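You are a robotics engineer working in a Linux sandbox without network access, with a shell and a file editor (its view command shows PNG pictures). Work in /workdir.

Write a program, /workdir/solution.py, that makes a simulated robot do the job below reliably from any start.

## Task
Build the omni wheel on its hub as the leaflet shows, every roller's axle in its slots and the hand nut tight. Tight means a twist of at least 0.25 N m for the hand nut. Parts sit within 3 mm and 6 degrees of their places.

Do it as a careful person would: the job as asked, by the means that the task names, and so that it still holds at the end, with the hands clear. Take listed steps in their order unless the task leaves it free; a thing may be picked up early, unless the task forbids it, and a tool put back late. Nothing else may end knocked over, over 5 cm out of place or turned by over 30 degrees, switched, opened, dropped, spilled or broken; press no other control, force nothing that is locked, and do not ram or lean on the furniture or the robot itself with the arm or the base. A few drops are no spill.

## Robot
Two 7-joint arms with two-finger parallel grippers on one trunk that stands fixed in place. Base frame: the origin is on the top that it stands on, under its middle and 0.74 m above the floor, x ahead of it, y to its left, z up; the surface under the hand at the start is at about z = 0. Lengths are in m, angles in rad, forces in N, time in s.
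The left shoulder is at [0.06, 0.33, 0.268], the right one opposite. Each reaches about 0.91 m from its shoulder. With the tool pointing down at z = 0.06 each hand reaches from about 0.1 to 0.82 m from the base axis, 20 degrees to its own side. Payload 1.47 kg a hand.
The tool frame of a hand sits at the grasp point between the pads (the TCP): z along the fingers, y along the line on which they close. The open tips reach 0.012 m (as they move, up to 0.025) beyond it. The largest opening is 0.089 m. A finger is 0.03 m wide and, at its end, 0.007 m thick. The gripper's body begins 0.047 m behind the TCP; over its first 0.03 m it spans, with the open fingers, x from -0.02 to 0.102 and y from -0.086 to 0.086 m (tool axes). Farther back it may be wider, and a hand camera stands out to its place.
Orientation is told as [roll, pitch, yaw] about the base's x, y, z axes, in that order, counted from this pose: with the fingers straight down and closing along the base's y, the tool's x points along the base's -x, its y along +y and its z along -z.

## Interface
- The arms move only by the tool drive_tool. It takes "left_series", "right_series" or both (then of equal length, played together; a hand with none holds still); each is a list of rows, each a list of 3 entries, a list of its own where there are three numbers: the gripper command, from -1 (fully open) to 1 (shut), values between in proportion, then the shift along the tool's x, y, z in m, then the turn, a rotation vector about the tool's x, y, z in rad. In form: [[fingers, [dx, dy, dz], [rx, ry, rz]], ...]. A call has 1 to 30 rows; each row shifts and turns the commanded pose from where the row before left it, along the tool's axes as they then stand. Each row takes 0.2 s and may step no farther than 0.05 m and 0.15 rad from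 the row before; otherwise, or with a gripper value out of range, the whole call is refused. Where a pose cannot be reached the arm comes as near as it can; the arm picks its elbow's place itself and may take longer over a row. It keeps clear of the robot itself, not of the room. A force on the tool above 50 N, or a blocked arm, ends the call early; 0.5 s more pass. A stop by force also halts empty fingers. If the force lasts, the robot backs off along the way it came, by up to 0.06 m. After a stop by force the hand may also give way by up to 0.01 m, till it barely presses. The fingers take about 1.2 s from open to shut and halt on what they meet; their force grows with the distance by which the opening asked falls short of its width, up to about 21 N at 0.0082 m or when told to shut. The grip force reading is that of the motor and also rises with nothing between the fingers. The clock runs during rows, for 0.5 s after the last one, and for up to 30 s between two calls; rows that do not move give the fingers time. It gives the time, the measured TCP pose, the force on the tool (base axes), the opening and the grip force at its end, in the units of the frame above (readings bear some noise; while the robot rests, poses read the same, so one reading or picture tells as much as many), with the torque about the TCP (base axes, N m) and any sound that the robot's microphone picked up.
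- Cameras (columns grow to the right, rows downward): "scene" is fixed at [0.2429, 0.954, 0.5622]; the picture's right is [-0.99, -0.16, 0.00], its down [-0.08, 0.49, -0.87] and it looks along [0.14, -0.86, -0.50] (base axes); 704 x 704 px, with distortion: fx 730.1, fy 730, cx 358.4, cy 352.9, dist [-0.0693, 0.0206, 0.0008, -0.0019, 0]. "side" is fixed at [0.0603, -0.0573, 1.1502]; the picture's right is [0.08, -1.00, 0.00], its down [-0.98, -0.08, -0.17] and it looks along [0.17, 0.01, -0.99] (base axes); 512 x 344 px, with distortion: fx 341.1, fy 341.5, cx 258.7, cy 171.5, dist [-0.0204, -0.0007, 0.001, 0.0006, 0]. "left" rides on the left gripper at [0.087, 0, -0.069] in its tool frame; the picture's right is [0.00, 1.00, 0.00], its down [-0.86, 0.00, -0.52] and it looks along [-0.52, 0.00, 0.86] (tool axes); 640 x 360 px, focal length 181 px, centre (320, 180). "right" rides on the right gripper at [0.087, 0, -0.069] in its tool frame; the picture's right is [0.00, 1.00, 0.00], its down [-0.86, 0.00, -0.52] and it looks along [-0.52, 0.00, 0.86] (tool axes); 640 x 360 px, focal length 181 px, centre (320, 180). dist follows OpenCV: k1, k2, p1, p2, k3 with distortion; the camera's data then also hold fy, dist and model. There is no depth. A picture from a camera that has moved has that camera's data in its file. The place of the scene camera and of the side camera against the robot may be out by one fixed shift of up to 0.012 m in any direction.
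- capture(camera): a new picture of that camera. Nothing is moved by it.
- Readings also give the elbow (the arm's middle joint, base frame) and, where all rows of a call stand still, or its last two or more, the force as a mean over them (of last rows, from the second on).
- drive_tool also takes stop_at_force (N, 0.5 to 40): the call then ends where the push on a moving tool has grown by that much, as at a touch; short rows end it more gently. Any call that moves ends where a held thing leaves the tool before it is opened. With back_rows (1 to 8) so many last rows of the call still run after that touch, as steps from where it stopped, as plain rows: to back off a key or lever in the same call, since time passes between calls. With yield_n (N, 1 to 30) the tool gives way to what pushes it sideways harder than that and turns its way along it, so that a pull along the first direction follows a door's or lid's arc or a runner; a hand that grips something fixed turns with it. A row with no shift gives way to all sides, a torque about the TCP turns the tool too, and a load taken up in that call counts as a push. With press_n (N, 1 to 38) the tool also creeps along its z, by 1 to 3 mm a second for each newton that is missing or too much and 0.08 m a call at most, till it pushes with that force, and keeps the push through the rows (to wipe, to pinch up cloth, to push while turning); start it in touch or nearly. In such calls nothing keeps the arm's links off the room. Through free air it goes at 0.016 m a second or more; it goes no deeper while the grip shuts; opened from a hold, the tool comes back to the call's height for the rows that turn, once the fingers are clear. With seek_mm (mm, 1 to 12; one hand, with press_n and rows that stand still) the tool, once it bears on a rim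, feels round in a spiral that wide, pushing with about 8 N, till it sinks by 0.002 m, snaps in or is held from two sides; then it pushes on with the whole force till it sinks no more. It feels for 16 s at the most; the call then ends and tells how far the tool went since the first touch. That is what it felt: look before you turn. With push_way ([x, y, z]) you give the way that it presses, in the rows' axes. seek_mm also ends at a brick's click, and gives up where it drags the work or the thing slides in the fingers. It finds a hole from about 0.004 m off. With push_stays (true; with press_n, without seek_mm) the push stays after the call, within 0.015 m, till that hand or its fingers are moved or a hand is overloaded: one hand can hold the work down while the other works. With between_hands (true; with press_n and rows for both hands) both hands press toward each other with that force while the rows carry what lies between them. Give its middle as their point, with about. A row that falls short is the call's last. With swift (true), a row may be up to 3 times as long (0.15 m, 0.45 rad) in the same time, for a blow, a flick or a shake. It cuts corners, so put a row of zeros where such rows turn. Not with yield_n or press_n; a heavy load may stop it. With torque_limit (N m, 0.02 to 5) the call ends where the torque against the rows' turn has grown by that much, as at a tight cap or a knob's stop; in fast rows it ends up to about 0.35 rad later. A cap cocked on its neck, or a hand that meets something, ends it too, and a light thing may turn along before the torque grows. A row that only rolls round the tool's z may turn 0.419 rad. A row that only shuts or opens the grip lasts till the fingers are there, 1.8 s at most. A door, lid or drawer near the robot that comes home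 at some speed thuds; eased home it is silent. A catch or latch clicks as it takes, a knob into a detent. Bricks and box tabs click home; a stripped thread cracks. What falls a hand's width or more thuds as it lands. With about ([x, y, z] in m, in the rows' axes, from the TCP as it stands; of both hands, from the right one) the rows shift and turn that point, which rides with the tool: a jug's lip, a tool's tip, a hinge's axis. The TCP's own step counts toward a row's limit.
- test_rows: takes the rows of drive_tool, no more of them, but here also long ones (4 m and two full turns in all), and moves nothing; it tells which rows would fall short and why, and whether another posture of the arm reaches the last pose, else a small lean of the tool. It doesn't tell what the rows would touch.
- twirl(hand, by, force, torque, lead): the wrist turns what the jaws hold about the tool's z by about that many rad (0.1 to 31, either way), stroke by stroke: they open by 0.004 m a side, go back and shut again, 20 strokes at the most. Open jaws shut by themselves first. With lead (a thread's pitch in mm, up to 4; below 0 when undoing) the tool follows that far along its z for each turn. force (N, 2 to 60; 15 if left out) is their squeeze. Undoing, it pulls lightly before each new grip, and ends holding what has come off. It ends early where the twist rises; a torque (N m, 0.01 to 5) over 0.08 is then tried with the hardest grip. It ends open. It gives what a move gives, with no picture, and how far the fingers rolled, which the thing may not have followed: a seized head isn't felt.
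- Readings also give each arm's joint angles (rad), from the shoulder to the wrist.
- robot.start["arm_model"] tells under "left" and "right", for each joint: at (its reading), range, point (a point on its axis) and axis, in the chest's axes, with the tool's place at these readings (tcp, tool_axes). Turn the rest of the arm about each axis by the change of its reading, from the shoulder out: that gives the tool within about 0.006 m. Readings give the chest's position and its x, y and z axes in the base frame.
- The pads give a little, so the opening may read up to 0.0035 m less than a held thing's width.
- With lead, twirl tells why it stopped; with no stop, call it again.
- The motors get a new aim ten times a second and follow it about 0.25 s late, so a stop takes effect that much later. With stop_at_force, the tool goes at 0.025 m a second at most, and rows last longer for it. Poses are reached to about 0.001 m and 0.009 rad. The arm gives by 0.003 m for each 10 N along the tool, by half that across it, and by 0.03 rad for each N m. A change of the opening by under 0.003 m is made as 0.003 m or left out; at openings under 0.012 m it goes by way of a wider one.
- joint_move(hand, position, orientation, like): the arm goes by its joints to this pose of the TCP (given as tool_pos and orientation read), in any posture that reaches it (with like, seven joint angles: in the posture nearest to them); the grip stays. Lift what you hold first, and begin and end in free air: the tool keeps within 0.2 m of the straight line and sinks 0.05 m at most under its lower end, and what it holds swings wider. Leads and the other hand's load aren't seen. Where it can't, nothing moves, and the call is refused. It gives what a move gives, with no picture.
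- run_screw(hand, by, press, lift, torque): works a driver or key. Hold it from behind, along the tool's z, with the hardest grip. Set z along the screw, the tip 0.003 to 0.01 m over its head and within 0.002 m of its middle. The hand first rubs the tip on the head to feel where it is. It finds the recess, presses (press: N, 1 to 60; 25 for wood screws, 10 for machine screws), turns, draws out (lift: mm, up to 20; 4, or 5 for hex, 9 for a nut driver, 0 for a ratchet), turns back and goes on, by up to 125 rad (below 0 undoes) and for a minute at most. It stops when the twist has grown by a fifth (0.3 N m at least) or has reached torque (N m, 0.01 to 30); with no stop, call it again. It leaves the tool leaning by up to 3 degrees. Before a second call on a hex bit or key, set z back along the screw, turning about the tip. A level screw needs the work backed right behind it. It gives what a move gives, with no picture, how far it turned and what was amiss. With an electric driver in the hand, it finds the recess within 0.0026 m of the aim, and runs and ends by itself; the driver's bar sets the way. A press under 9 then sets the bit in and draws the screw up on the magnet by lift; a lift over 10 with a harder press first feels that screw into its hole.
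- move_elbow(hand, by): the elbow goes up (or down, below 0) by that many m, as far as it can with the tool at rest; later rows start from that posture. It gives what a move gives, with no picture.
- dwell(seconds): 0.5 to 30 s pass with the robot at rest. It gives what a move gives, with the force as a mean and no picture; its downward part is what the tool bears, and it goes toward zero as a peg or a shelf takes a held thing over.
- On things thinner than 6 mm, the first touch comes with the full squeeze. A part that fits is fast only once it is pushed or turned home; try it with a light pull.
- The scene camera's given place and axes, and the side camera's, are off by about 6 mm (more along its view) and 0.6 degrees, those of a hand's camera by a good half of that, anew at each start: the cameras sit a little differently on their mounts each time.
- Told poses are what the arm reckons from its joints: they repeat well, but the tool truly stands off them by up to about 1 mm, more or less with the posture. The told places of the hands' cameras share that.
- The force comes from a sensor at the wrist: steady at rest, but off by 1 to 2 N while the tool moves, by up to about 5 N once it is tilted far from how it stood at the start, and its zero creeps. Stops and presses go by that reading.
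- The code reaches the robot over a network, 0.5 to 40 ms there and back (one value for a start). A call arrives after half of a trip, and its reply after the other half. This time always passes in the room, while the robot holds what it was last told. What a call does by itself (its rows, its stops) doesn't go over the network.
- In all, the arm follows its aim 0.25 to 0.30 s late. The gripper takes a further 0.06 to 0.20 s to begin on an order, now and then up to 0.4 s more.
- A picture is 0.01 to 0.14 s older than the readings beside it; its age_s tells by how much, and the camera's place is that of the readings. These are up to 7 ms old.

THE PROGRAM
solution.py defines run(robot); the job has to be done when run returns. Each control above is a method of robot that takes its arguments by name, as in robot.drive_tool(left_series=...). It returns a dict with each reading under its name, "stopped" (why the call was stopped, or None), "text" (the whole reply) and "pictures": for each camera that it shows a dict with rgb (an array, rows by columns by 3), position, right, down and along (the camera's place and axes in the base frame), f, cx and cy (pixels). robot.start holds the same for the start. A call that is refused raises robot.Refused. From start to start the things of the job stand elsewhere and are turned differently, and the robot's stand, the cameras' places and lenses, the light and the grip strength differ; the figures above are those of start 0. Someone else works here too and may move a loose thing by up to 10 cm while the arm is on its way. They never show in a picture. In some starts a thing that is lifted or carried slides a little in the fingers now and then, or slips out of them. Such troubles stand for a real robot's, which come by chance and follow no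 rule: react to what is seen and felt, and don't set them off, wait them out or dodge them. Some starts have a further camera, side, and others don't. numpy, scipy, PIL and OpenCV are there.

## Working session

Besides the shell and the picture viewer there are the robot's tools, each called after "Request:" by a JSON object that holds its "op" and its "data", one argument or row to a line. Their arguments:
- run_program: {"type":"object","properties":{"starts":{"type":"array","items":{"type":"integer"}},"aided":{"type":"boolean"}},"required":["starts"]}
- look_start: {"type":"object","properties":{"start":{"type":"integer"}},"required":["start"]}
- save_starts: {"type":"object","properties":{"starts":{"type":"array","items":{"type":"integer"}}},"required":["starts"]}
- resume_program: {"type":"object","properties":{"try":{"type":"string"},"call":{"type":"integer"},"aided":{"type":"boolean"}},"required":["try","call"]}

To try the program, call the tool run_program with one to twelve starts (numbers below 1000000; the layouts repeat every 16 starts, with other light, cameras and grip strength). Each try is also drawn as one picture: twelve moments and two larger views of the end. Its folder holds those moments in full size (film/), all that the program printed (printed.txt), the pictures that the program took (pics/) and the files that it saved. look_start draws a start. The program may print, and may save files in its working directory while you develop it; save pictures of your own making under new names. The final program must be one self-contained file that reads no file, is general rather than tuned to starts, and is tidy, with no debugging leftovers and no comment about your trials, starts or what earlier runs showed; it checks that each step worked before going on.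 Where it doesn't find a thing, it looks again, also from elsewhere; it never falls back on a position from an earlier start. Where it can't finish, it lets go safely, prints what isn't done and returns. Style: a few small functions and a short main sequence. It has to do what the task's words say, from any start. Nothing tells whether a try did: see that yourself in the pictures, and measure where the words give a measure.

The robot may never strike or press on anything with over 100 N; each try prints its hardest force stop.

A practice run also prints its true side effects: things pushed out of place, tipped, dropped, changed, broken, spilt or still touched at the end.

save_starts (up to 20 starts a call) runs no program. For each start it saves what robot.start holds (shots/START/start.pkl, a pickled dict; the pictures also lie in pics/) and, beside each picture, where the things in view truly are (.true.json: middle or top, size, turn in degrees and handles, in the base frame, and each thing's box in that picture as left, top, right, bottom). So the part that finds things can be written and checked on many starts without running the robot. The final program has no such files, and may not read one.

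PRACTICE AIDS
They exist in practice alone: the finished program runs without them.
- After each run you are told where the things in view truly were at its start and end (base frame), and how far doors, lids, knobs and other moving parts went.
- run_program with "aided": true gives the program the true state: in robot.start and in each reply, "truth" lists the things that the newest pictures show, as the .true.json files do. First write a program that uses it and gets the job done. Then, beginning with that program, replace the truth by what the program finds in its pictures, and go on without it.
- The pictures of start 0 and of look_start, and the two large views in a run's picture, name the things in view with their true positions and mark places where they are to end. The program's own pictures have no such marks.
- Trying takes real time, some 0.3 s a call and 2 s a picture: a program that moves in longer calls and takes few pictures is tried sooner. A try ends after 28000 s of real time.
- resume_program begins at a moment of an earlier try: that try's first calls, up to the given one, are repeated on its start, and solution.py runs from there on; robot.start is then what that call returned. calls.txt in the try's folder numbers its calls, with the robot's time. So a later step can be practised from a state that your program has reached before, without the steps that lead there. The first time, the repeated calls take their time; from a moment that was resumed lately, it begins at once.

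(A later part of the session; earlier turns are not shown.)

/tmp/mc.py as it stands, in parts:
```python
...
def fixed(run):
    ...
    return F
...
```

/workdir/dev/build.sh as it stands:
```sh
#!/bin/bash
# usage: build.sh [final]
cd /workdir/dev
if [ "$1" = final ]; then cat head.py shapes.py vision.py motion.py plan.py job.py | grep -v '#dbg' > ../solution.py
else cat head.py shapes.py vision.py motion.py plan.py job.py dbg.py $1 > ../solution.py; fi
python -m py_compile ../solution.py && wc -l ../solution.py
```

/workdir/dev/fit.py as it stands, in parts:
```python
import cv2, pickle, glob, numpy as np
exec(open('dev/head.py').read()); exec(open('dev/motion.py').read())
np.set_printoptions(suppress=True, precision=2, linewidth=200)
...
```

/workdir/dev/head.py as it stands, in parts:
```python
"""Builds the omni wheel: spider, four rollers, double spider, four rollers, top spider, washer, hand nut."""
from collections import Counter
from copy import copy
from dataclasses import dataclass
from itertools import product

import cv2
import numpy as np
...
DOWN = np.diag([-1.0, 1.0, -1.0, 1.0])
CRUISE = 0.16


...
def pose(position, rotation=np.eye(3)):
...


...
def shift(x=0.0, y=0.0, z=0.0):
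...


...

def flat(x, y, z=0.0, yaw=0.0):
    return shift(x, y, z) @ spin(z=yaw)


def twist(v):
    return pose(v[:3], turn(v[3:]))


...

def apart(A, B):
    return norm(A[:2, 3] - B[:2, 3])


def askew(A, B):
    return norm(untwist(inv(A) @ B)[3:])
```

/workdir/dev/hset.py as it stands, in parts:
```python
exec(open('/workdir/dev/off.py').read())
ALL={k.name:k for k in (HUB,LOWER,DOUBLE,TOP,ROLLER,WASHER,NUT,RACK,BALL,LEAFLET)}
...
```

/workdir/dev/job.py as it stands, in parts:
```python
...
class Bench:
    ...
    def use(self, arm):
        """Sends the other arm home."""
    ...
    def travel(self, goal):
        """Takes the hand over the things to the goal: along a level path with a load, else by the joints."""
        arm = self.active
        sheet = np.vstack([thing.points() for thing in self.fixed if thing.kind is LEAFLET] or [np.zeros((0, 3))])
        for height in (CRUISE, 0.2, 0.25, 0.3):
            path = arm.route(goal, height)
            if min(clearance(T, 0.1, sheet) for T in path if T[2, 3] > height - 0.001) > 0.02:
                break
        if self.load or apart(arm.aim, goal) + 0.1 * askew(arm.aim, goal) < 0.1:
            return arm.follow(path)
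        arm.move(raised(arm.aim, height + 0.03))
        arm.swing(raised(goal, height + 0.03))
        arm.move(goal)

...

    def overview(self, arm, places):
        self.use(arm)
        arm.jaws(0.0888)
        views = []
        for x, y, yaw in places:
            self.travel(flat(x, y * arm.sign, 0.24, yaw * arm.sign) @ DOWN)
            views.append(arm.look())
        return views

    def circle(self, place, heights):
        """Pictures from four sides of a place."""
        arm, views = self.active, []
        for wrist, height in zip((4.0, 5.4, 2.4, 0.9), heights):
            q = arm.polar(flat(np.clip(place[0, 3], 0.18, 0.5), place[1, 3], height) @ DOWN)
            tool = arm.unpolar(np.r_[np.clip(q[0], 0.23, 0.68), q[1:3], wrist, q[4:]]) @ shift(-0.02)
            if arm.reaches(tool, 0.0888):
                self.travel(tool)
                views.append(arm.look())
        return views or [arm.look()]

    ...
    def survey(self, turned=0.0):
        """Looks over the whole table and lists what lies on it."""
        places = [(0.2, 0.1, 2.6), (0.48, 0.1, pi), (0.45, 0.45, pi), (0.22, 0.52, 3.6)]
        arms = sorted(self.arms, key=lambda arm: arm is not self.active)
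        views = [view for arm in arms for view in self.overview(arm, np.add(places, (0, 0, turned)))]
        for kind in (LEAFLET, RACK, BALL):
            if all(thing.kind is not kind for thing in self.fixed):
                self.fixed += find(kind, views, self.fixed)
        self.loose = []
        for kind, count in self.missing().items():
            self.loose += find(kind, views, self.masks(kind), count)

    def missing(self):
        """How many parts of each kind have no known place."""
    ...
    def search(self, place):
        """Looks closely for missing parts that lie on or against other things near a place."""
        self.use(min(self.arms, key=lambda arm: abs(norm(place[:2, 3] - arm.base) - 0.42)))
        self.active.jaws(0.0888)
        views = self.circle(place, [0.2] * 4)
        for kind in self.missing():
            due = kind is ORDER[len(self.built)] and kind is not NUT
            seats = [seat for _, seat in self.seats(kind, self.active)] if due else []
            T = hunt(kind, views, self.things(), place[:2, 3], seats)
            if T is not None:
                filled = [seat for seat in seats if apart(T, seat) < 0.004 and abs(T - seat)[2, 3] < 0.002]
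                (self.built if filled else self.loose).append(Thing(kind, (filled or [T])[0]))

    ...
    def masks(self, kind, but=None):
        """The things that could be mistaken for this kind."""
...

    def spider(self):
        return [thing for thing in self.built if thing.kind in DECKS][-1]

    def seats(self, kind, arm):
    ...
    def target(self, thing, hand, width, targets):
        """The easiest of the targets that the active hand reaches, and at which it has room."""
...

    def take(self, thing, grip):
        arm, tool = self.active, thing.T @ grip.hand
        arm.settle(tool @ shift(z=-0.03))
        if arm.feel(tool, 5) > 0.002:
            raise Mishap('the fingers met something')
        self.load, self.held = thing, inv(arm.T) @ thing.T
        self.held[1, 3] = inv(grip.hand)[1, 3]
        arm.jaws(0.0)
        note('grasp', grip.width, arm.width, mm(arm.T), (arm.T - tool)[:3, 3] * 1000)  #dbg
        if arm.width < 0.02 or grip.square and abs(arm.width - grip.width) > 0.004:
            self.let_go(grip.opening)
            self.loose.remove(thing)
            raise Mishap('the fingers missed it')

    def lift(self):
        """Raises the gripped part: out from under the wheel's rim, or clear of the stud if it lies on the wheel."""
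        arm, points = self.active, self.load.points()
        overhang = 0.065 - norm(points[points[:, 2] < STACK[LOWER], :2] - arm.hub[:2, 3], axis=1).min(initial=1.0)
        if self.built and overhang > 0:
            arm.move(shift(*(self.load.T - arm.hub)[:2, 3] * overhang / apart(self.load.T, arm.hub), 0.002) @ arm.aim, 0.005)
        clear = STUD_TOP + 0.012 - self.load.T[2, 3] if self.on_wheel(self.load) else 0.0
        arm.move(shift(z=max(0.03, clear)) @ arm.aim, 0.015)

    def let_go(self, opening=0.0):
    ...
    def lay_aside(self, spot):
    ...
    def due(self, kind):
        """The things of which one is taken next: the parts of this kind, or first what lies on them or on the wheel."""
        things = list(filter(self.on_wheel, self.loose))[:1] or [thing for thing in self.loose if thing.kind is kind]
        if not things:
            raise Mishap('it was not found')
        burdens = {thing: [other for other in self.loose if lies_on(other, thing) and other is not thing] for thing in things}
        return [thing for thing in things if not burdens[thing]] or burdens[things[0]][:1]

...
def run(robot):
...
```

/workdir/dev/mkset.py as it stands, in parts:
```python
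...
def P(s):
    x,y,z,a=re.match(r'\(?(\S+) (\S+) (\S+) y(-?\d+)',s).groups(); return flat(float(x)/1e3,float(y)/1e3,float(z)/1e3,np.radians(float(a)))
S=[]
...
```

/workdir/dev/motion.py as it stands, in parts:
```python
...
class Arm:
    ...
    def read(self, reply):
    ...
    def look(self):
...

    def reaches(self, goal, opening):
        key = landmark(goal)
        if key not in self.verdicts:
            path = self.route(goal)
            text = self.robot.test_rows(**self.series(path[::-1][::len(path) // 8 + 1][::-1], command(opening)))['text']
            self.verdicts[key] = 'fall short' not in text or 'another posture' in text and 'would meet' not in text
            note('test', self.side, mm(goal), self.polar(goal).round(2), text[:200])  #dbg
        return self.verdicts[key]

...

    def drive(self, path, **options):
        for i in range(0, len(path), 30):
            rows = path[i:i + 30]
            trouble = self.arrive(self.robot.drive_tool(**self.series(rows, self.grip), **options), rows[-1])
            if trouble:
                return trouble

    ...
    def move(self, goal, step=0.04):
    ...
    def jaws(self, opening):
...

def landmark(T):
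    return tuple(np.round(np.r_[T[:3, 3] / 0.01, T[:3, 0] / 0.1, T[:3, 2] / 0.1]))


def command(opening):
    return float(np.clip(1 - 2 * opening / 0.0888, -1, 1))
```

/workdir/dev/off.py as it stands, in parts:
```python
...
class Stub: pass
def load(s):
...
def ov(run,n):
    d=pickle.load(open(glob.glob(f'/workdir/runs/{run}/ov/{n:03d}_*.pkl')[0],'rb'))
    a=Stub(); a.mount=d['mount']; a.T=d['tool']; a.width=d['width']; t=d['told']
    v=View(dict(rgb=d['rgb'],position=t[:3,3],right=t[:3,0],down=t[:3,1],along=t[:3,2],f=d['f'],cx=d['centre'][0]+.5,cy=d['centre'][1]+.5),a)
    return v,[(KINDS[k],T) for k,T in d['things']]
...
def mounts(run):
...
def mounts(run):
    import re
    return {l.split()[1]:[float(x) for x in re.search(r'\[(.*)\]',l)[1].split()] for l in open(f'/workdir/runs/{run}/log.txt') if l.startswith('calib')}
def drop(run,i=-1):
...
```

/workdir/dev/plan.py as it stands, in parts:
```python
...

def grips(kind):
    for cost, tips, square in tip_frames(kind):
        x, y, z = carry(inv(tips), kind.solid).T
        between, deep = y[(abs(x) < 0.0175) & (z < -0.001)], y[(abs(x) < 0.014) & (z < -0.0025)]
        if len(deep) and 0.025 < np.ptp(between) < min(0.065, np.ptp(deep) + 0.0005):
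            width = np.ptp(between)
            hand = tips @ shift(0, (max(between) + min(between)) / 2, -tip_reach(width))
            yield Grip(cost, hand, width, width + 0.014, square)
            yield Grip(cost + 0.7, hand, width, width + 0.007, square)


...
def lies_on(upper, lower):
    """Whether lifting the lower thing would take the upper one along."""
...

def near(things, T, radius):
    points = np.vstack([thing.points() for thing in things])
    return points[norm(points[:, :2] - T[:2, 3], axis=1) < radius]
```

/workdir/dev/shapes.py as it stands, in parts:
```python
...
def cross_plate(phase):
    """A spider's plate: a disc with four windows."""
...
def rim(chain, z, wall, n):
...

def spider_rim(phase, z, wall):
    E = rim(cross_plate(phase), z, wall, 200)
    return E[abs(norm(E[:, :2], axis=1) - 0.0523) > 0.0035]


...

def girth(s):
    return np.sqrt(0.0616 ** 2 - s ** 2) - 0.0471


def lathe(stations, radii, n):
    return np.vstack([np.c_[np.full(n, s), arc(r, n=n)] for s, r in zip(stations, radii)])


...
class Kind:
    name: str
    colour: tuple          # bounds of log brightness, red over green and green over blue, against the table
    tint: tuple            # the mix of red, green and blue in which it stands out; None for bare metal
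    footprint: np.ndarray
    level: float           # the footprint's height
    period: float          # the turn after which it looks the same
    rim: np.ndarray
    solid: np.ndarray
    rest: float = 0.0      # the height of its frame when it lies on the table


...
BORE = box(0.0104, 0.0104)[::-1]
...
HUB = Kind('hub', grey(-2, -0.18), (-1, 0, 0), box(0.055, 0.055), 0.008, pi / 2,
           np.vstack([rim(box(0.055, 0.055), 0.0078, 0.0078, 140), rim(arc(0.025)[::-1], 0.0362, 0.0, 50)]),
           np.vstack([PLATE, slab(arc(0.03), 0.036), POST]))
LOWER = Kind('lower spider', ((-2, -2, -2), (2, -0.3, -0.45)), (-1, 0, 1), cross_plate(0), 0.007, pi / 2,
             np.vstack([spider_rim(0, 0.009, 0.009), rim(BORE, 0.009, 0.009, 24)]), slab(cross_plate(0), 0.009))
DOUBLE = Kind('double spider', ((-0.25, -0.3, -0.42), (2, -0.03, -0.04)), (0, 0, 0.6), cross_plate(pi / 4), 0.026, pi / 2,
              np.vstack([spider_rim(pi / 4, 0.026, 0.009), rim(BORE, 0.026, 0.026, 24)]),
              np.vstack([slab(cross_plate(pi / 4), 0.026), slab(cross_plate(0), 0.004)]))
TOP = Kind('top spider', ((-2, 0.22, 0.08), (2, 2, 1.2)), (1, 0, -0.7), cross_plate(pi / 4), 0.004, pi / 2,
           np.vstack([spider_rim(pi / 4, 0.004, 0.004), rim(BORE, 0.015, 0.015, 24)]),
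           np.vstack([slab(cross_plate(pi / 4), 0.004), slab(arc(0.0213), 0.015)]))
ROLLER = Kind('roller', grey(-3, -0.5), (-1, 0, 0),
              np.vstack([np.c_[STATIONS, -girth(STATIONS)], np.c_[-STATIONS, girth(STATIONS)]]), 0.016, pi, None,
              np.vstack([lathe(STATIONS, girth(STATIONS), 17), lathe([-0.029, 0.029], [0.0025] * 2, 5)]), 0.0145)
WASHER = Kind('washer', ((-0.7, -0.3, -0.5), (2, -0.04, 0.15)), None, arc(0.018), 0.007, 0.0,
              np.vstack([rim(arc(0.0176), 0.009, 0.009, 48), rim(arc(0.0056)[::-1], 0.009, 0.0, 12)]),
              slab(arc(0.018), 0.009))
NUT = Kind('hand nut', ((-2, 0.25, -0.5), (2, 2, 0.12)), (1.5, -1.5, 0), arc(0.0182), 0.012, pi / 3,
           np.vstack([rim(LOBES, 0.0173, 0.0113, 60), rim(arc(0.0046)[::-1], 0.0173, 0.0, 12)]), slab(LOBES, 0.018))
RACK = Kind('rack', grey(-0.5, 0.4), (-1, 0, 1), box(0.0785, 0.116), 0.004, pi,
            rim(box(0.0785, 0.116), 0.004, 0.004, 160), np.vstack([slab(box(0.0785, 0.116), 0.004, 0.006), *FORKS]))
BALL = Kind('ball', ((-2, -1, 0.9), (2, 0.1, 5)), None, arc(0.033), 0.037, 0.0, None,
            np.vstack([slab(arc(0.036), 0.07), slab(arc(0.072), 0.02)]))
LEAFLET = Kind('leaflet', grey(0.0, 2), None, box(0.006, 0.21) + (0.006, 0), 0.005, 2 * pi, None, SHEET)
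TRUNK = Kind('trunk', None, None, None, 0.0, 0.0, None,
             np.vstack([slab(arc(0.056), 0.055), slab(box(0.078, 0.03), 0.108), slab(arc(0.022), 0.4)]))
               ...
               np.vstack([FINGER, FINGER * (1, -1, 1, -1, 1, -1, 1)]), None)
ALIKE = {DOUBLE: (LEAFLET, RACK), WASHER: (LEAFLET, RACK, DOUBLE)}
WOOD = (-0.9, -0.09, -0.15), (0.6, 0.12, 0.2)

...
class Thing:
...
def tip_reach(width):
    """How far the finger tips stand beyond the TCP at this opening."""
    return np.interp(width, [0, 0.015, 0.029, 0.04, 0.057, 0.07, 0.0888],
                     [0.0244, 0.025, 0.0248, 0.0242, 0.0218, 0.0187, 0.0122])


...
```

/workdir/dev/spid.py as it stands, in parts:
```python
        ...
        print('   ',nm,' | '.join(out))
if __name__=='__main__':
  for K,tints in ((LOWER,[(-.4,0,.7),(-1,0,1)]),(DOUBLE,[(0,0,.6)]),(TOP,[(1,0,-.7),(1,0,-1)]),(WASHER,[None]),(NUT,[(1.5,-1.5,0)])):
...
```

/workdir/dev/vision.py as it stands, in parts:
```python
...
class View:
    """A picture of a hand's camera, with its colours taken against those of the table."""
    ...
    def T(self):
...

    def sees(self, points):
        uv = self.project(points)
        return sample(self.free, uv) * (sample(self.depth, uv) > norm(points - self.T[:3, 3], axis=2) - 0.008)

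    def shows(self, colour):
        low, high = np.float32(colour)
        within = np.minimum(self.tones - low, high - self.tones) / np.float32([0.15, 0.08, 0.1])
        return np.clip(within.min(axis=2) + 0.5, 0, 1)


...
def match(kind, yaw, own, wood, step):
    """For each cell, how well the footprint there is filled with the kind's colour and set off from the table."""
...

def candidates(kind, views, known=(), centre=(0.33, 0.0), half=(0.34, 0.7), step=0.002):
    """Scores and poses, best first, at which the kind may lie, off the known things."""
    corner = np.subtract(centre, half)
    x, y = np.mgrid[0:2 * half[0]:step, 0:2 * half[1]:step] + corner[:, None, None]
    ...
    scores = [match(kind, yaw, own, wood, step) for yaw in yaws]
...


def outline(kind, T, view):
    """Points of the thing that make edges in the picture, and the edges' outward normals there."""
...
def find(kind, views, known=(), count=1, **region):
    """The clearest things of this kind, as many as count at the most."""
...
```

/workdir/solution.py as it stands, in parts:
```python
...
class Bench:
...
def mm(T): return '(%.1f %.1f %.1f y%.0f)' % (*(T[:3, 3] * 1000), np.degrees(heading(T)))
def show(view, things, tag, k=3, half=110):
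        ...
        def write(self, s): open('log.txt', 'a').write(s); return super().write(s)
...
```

```bash
cd /workdir; cat > /tmp/sv.py <<'E'
exec(open('/workdir/dev/off.py').read())
import re,sys,json
from multiprocessing import Pool
def P(s):
    x,y,z,a=re.match(r'\(?(\S+) (\S+) (\S+) y(-?\d+)',s).groups(); return flat(float(x)/1e3,float(y)/1e3,float(z)/1e3,np.radians(float(a)))
def views(run):
    arms={k:Stub() for k in ('left','right')}; V=[]; M=mounts(run)
    M0=pose([.087,0,-.069],np.array([[0,1,0],[-.857,0,-.515],[-.515,0,.857]]).T)
    for k,a in arms.items(): a.mount=twist(np.array(M[k])/1000); a.width=.0888; a.side=k
    for f in sorted(glob.glob(f'/workdir/runs/{run}/pics/[01]??_left.json')+glob.glob(f'/workdir/runs/{run}/pics/[01]??_right.json')):
        d=json.load(open(f)); a=arms[f.split('_')[-1][:-5]]
        a.T=pose(d['position'],np.array([d[k] for k in ('right','down','along')]).T)@inv(M0)
        if abs(a.T[2,3]-.24)<.003:
            d['rgb']=cv2.imread(f[:-4]+'png')[...,::-1]; v=View(d,a); v.raw=d['rgb']; V.append(v)
    return V[1:9]
L=[]
def note(*a): L.append(a)
def job(run):
    V=views(run); hub=[P(l[l.index('('):]) for l in open(f'/workdir/runs/{run}/log.txt') if l.startswith('calib')][-1]
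    F=[Thing(HUB,hub),Thing(TRUNK,np.eye(4))]; reg=dict(centre=(.3,0),half=(.38,.8)); del L[:]; t=time.time()
    for k in (LEAFLET,RACK,BALL): F+=find(k,V,F,**reg)
    lo=[]
    for k,n in ((LOWER,1),(ROLLER,8),(DOUBLE,1),(TOP,1),(WASHER,1),(NUT,1)):
        alike=(HUB,TRUNK,LEAFLET,*((DOUBLE,RACK) if k is WASHER else (k,)))
        lo+=find(k,V,[t for t in F+lo if t.kind in alike],n,**reg)
    return run[4:]+' %.0fs '%(time.time()-t)+' '.join(f"{a[1][:4]} {'/'.join(str(x[0]) for x in a[2][-2:])}"+(a[2][-1][1].split(' y')[0] if len(a[2])>(8 if a[1]=='roller' else 1) and a[2][-1][0]>.2 else '') for a in L)
if __name__=='__main__':
  with Pool(2) as p:
    for r in p.map(job,[r.split('/')[-1] for r in sorted(glob.glob('/workdir/runs/028_*'))]): print(r)
E
time OMP_NUM_THREADS=1 python /tmp/sv.py
```

```text
start32 12s leaf 0.83/0.54(-80.0 -336.0 0.0 rack 0.76/0.16 ball 0.6 lowe 0.76/0.1 roll 0.67/0.15 doub 0.46/0.06 top  0.78/0.07 wash 0.71/0.15 hand 0.81
start33 12s leaf 0.51/0.45(600.0 -108.0 0.0 rack 0.74/0.26(327.5 -420.8 -0.0 ball 0.73 lowe 0.81/0.1 roll 0.51/0.23(590.6 519.7 18.5 doub 0.6/0.08 top  0.86/0.07 wash 0.73/0.14 hand 0.89
start34 12s leaf 0.46/0.42(-80.0 588.0 0.0 rack 0.74/0.26(363.8 -150.6 -0.0 ball 0.67 lowe 0.73/0.09 roll 0.41/0.11 doub 0.62/0.08 top  0.87/0.07 wash 0.88/0.09 hand 0.83
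start35 11s leaf 0.86/0.43(-80.0 -278.0 0.0 rack 0.69/0.11 ball 0.71 lowe 0.68/0.09 roll 0.65/0.63 doub 0.62/0.05 top  0.82/0.07 wash 0.66/0.12 hand 0.81
start36 11s leaf 0.61/0.29(584.0 116.0 0.0 rack 0.69/0.31(314.4 -150.2 -0.0 ball 0.71 lowe 0.7/0.1 roll 0.3/0.2 doub 0.59/0.08 top  0.89/0.08 wash 0.62/0.2 hand 0.88
start37 12s leaf 0.53/0.41(-80.0 264.0 0.0 rack 0.73/0.21(401.9 -221.6 0.0 ball 0.61 lowe 0.72/0.1 roll 0.47/0.11 doub 0.49/0.06 top  0.83/0.07 wash 0.51/0.16 hand 0.93
start38 12s leaf 0.64/0.59(550.0 170.0 0.0 rack 0.65/0.19 ball 0.68 lowe 0.74/0.11 roll 0.53/0.14 doub 0.61/0.05 top  0.94/0.07 wash 0.8/0.16 hand 0.93
start39 12s leaf 0.82/0.49(-80.0 588.0 0.0 rack 0.8/0.3(364.6 -170.4 -0.0 ball 0.7 lowe 0.79/0.1 roll 0.69/0.11 doub 0.68/0.07 top  0.86/0.06 wash 0.52/0.35(581.8 785.1 4.7 hand 0.95
start40 11s leaf 0.62/0.62(542.0 52.0 0.0 rack 0.7/0.21(353.0 -99.9 0.0 ball 0.76 lowe 0.62/0.07 roll 0.53/0.12 doub 0.66/0.06 top  0.73/0.07 wash 0.69/0.21(-79.3 -49.1 -0.0 hand 0.8/0.08
start41 11s leaf 0.75/0.51(-80.0 280.0 0.0 rack 0.76/0.22(403.1 -222.3 0.0 ball 0.73 lowe 0.73/0.09 roll 0.62/0.12 doub 0.6/0.05 top  0.83/0.07 wash 0.61/0.24(94.3 -384.6 0.9 hand 0.87
start42 11s leaf 0.61/0.34(-80.0 278.0 0.0 rack 0.77/0.22(403.2 -222.0 0.0 ball 0.79 lowe 0.7/0.09 roll 0.73/0.14 doub 0.54/0.04 top  0.79/0.07 wash 0.71/0.14 hand 0.95
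start43 11s leaf 0.46/0.46(588.0 -80.0 0.0 rack 0.84/0.24(401.9 -321.6 0.0 ball 0.58 lowe 0.79/0.1 roll 0.63/0.18 doub 0.6/0.05 top  0.81/0.07 wash 0.81/0.22(-55.0 765.8 4.5 hand 0.83
real	1m10.746s
user	2m17.581s
sys	0m1.127s
```

```bash
cd /workdir; python - <<'E'
def edit(p, *pairs):
    s=open(p).read()
    for a,b in pairs:
        assert s.count(a)==1,(a,s.count(a)); s=s.replace(a,b)
    open(p,'w').write(s)
edit('dev/head.py',("from copy import copy\n","from contextlib import suppress\nfrom copy import copy\n"))
edit('dev/vision.py',("centre=(0.33, 0.0), half=(0.34, 0.7), step","centre=(0.33, 0.0), half=(0.34, 0.62), step"))
edit('dev/job.py',
("""    def overview(self, arm, places):
        self.use(arm)
        arm.jaws(0.0888)
        views = []
        for x, y, yaw in places:
            self.travel(flat(x, y * arm.sign, 0.24, yaw * arm.sign) @ DOWN)
            views.append(arm.look())
        return views

    def circle(self, place, heights):
        \"\"\"Pictures from four sides of a place.\"\"\"
        arm, views = self.active, []
""","""    def look_from(self, tool):
        \"\"\"A picture from this pose, or from as near to it as the hand gets.\"\"\"
        with suppress(Mishap):
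            self.travel(tool)
        return self.active.look()

    def overview(self, arm, places):
        \"\"\"Pictures from high above these places, mirrored for the right arm.\"\"\"
        self.use(arm)
        arm.jaws(OPEN)
        return [self.look_from(flat(x, y * arm.sign, 0.24, yaw * arm.sign) @ DOWN) for x, y, yaw in places]

    def circle(self, place, heights):
        \"\"\"Pictures from four sides of a place.\"\"\"
        arm, views = self.active, []
"""),
("""            if arm.reaches(tool, 0.0888):
                self.travel(tool)
                views.append(arm.look())
""","""            if arm.reaches(tool, OPEN):
                views.append(self.look_from(tool))
"""),
("self.active.jaws(0.0888)","self.active.jaws(OPEN)"),
("""        for kind in (LEAFLET, RACK, BALL):
            if all(thing.kind is not kind for thing in self.fixed):
                self.fixed += find(kind, views, self.fixed)
        self.loose = []
        for kind, count in self.missing().items():
            self.loose += find(kind, views, self.masks(kind), count)
""","""        middle = self.fixed[0].T[1, 3]
        for kind, x, depth in ((LEAFLET, 0.55, 0.15), (RACK, 0.33, 0.34), (BALL, 0.33, 0.34)):
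            if all(thing.kind is not kind for thing in self.fixed):
                self.fixed += find(kind, views, self.fixed, centre=(x, middle), half=(depth, 0.62))
        self.loose = []
        for kind, count in self.missing().items():
            self.loose += find(kind, views, self.masks(kind), count, centre=(0.33, middle))
"""))
edit('dev/head.py',("CRUISE = 0.16\n","CRUISE = 0.16           # the height at which the hands pass over everything\nOPEN = 0.0888           # the widest opening of the fingers\n"))
edit('dev/motion.py',("opening / 0.0888","opening / OPEN"))
edit('dev/shapes.py',("0.07, 0.0888]","0.07, OPEN]"))
E
dev/build.sh final; awk 'length>120{print FILENAME": "FNR": "length}' solution.py; python -m pyflakes solution.py 2>&1 | head
```

```text
1194 ../solution.py
solution.py: 177: 122
solution.py: 988: 125
solution.py: 1102: 121
solution.py: 1123: 126
python3.13: No module named pyflakes
```

```bash
cd /workdir; python - <<'E'
def edit(p, *pairs):
    s=open(p).read()
    for a,b in pairs:
        assert s.count(a)==1,(a,s.count(a)); s=s.replace(a,b)
    open(p,'w').write(s)
edit('dev/head.py',
('''"""Builds the omni wheel: spider, four rollers, double spider, four rollers, top spider, washer, hand nut."""
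''','''"""Builds the omni wheel: spider, four rollers, double spider, four rollers, top spider, washer, hand nut.

The hands' cameras find each thing by its colour and place it exactly by its outline. A part is taken with the
easiest grip that has room, looked at in the fingers, lowered by feel and checked in its seat. After a mishap
the table is looked over afresh and the step is tried again. Poses are 4 x 4 matrices in the base frame.
"""
'''),
('''def flat(x, y, z=0.0, yaw=0.0):
''','''def flat(x, y, z=0.0, yaw=0.0):
    """The pose of something that lies level."""
'''),
('''def twist(v):
''','''def twist(v):
    """The pose for six numbers: a shift and a rotation vector."""
'''),
('''def apart(A, B):
''','''def apart(A, B):
    """The distance between two poses, seen from above."""
'''),
('''def askew(A, B):
''','''def askew(A, B):
    """The angle between two poses."""
'''))
edit('dev/shapes.py',
('''def girth(s):
''','''def girth(s):
    """A roller's radius at this distance from its middle."""
'''),
('''def lathe(stations, radii, n):
''','''def lathe(stations, radii, n):
    """Rings of points round the x axis."""
'''),
('''def spider_rim(phase, z, wall):
''','''def spider_rim(phase, z, wall):
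    """The edge of a spider's plate, without the stretches that the slots break."""
'''),
('''    rim: np.ndarray
    solid: np.ndarray
''','''    rim: np.ndarray        # samples of its edges
    solid: np.ndarray      # points all over it
'''),
('''DOUBLE = Kind('double spider', ((-0.25, -0.3, -0.42), (2, -0.03, -0.04)), (0, 0, 0.6), cross_plate(pi / 4), 0.026, pi / 2,
              np.vstack([spider_rim(pi / 4, 0.026, 0.009), rim(BORE, 0.026, 0.026, 24)]),
''','''DOUBLE = Kind('double spider', ((-0.25, -0.3, -0.42), (2, -0.03, -0.04)), (0, 0, 0.6), cross_plate(pi / 4), 0.026,
              pi / 2, np.vstack([spider_rim(pi / 4, 0.026, 0.009), rim(BORE, 0.026, 0.026, 24)]),
'''),
("ALIKE = {DOUBLE: (LEAFLET, RACK), WASHER: (LEAFLET, RACK, DOUBLE)}\n","ALIKE = {DOUBLE: (LEAFLET, RACK), WASHER: (LEAFLET, RACK, DOUBLE)}      # kinds of much the same colour\n"))
edit('dev/vision.py',
('''    def sees(self, points):
''','''    def sees(self, points):
        """How far each of these points is in plain sight."""
'''),
('''    def shows(self, colour):
''','''    def shows(self, colour):
        """How surely each pixel lies within these bounds of colour."""
'''))
edit('dev/motion.py',
('''    def reaches(self, goal, opening):
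''','''    def reaches(self, goal, opening):
        """Whether the arm can get to the goal; each pose is asked about only once."""
'''),
('''    def drive(self, path, **options):
''','''    def drive(self, path, **options):
        """Goes along the path; tells why it fell short, if it did."""
'''),
('''def landmark(T):
''','''def landmark(T):
    """A key that nearly equal poses share."""
'''),
('''def command(opening):
''','''def command(opening):
    """The gripper command for this opening."""
'''))
edit('dev/plan.py',
('''def grips(kind):
''','''def grips(kind):
    """The ways to hold a part by its widest place, each with the fingers opened amply or just enough."""
'''),
('''def near(things, T, radius):
''','''def near(things, T, radius):
    """The points of the things within this radius of a pose."""
'''))
edit('dev/job.py',
('''            arm.move(shift(*(self.load.T - arm.hub)[:2, 3] * overhang / apart(self.load.T, arm.hub), 0.002) @ arm.aim, 0.005)
''','''            outward = (self.load.T - arm.hub)[:2, 3] / apart(self.load.T, arm.hub)
            arm.move(shift(*outward * overhang, 0.002) @ arm.aim, 0.005)
'''),
('''        arm = self.active
        if self.load:
            arm.jaws(0.0)
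            spot = self.target(self.load, inv(self.held), arm.width, self.spots(self.load)) if arm.width > 0.02 else None
            self.let_go() if spot is None else self.lay_aside(spot)
''','''        arm = self.active
        if self.load:
            arm.jaws(0.0)
            spots = self.spots(self.load) if arm.width > 0.02 else []
            spot = self.target(self.load, inv(self.held), arm.width, spots)
            if spot is None:
                self.let_go()
            else:
                self.lay_aside(spot)
'''),
('''        burdens = {thing: [other for other in self.loose if lies_on(other, thing) and other is not thing] for thing in things}
''','''        burdens = {thing: [other for other in self.loose if other is not thing and lies_on(other, thing)]
                   for thing in things}
'''),
('''    def take(self, thing, grip):
''','''    def take(self, thing, grip):
        """Feels down round the thing, shuts the fingers and checks their opening."""
'''),
('''    def spider(self):
''','''    def spider(self):
        """The uppermost spider that takes rollers."""
'''))
E
dev/build.sh final; awk 'length>120{print FILENAME": "FNR": "length}' solution.py; python - <<'E'
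import ast,re
src=open('/workdir/solution.py').read(); t=ast.parse(src)
names=[n.name for n in ast.walk(t) if isinstance(n,(ast.FunctionDef,ast.ClassDef))]+[a.asname or a.name for n in ast.walk(t) if isinstance(n,(ast.Import,ast.ImportFrom)) for a in n.names]+[x.id for n in t.body if isinstance(n,ast.Assign) for x in n.targets if isinstance(x,ast.Name)]
print('unused',[n for n in names if len(re.findall(r'\b'+n+r'\b',src))<2])
print(sorted([(n.end_lineno-n.lineno+1,n.name) for n in ast.walk(t) if isinstance(n,ast.FunctionDef)])[-8:])
print([w for w in ('note(','show(','mm(','#dbg','open(','reply[\'time') if re.search(r'\b'+re.escape(w),src)])
E
dev/build.sh
```

```text
1222 ../solution.py
unused []
[(16, 'run'), (18, 'outline'), (20, 'advance'), (20, 'calibrate'), (21, 'fit'), (22, 'choose'), (23, 'screw_on'), (26, 'hunt')]
[]
1277 ../solution.py
```

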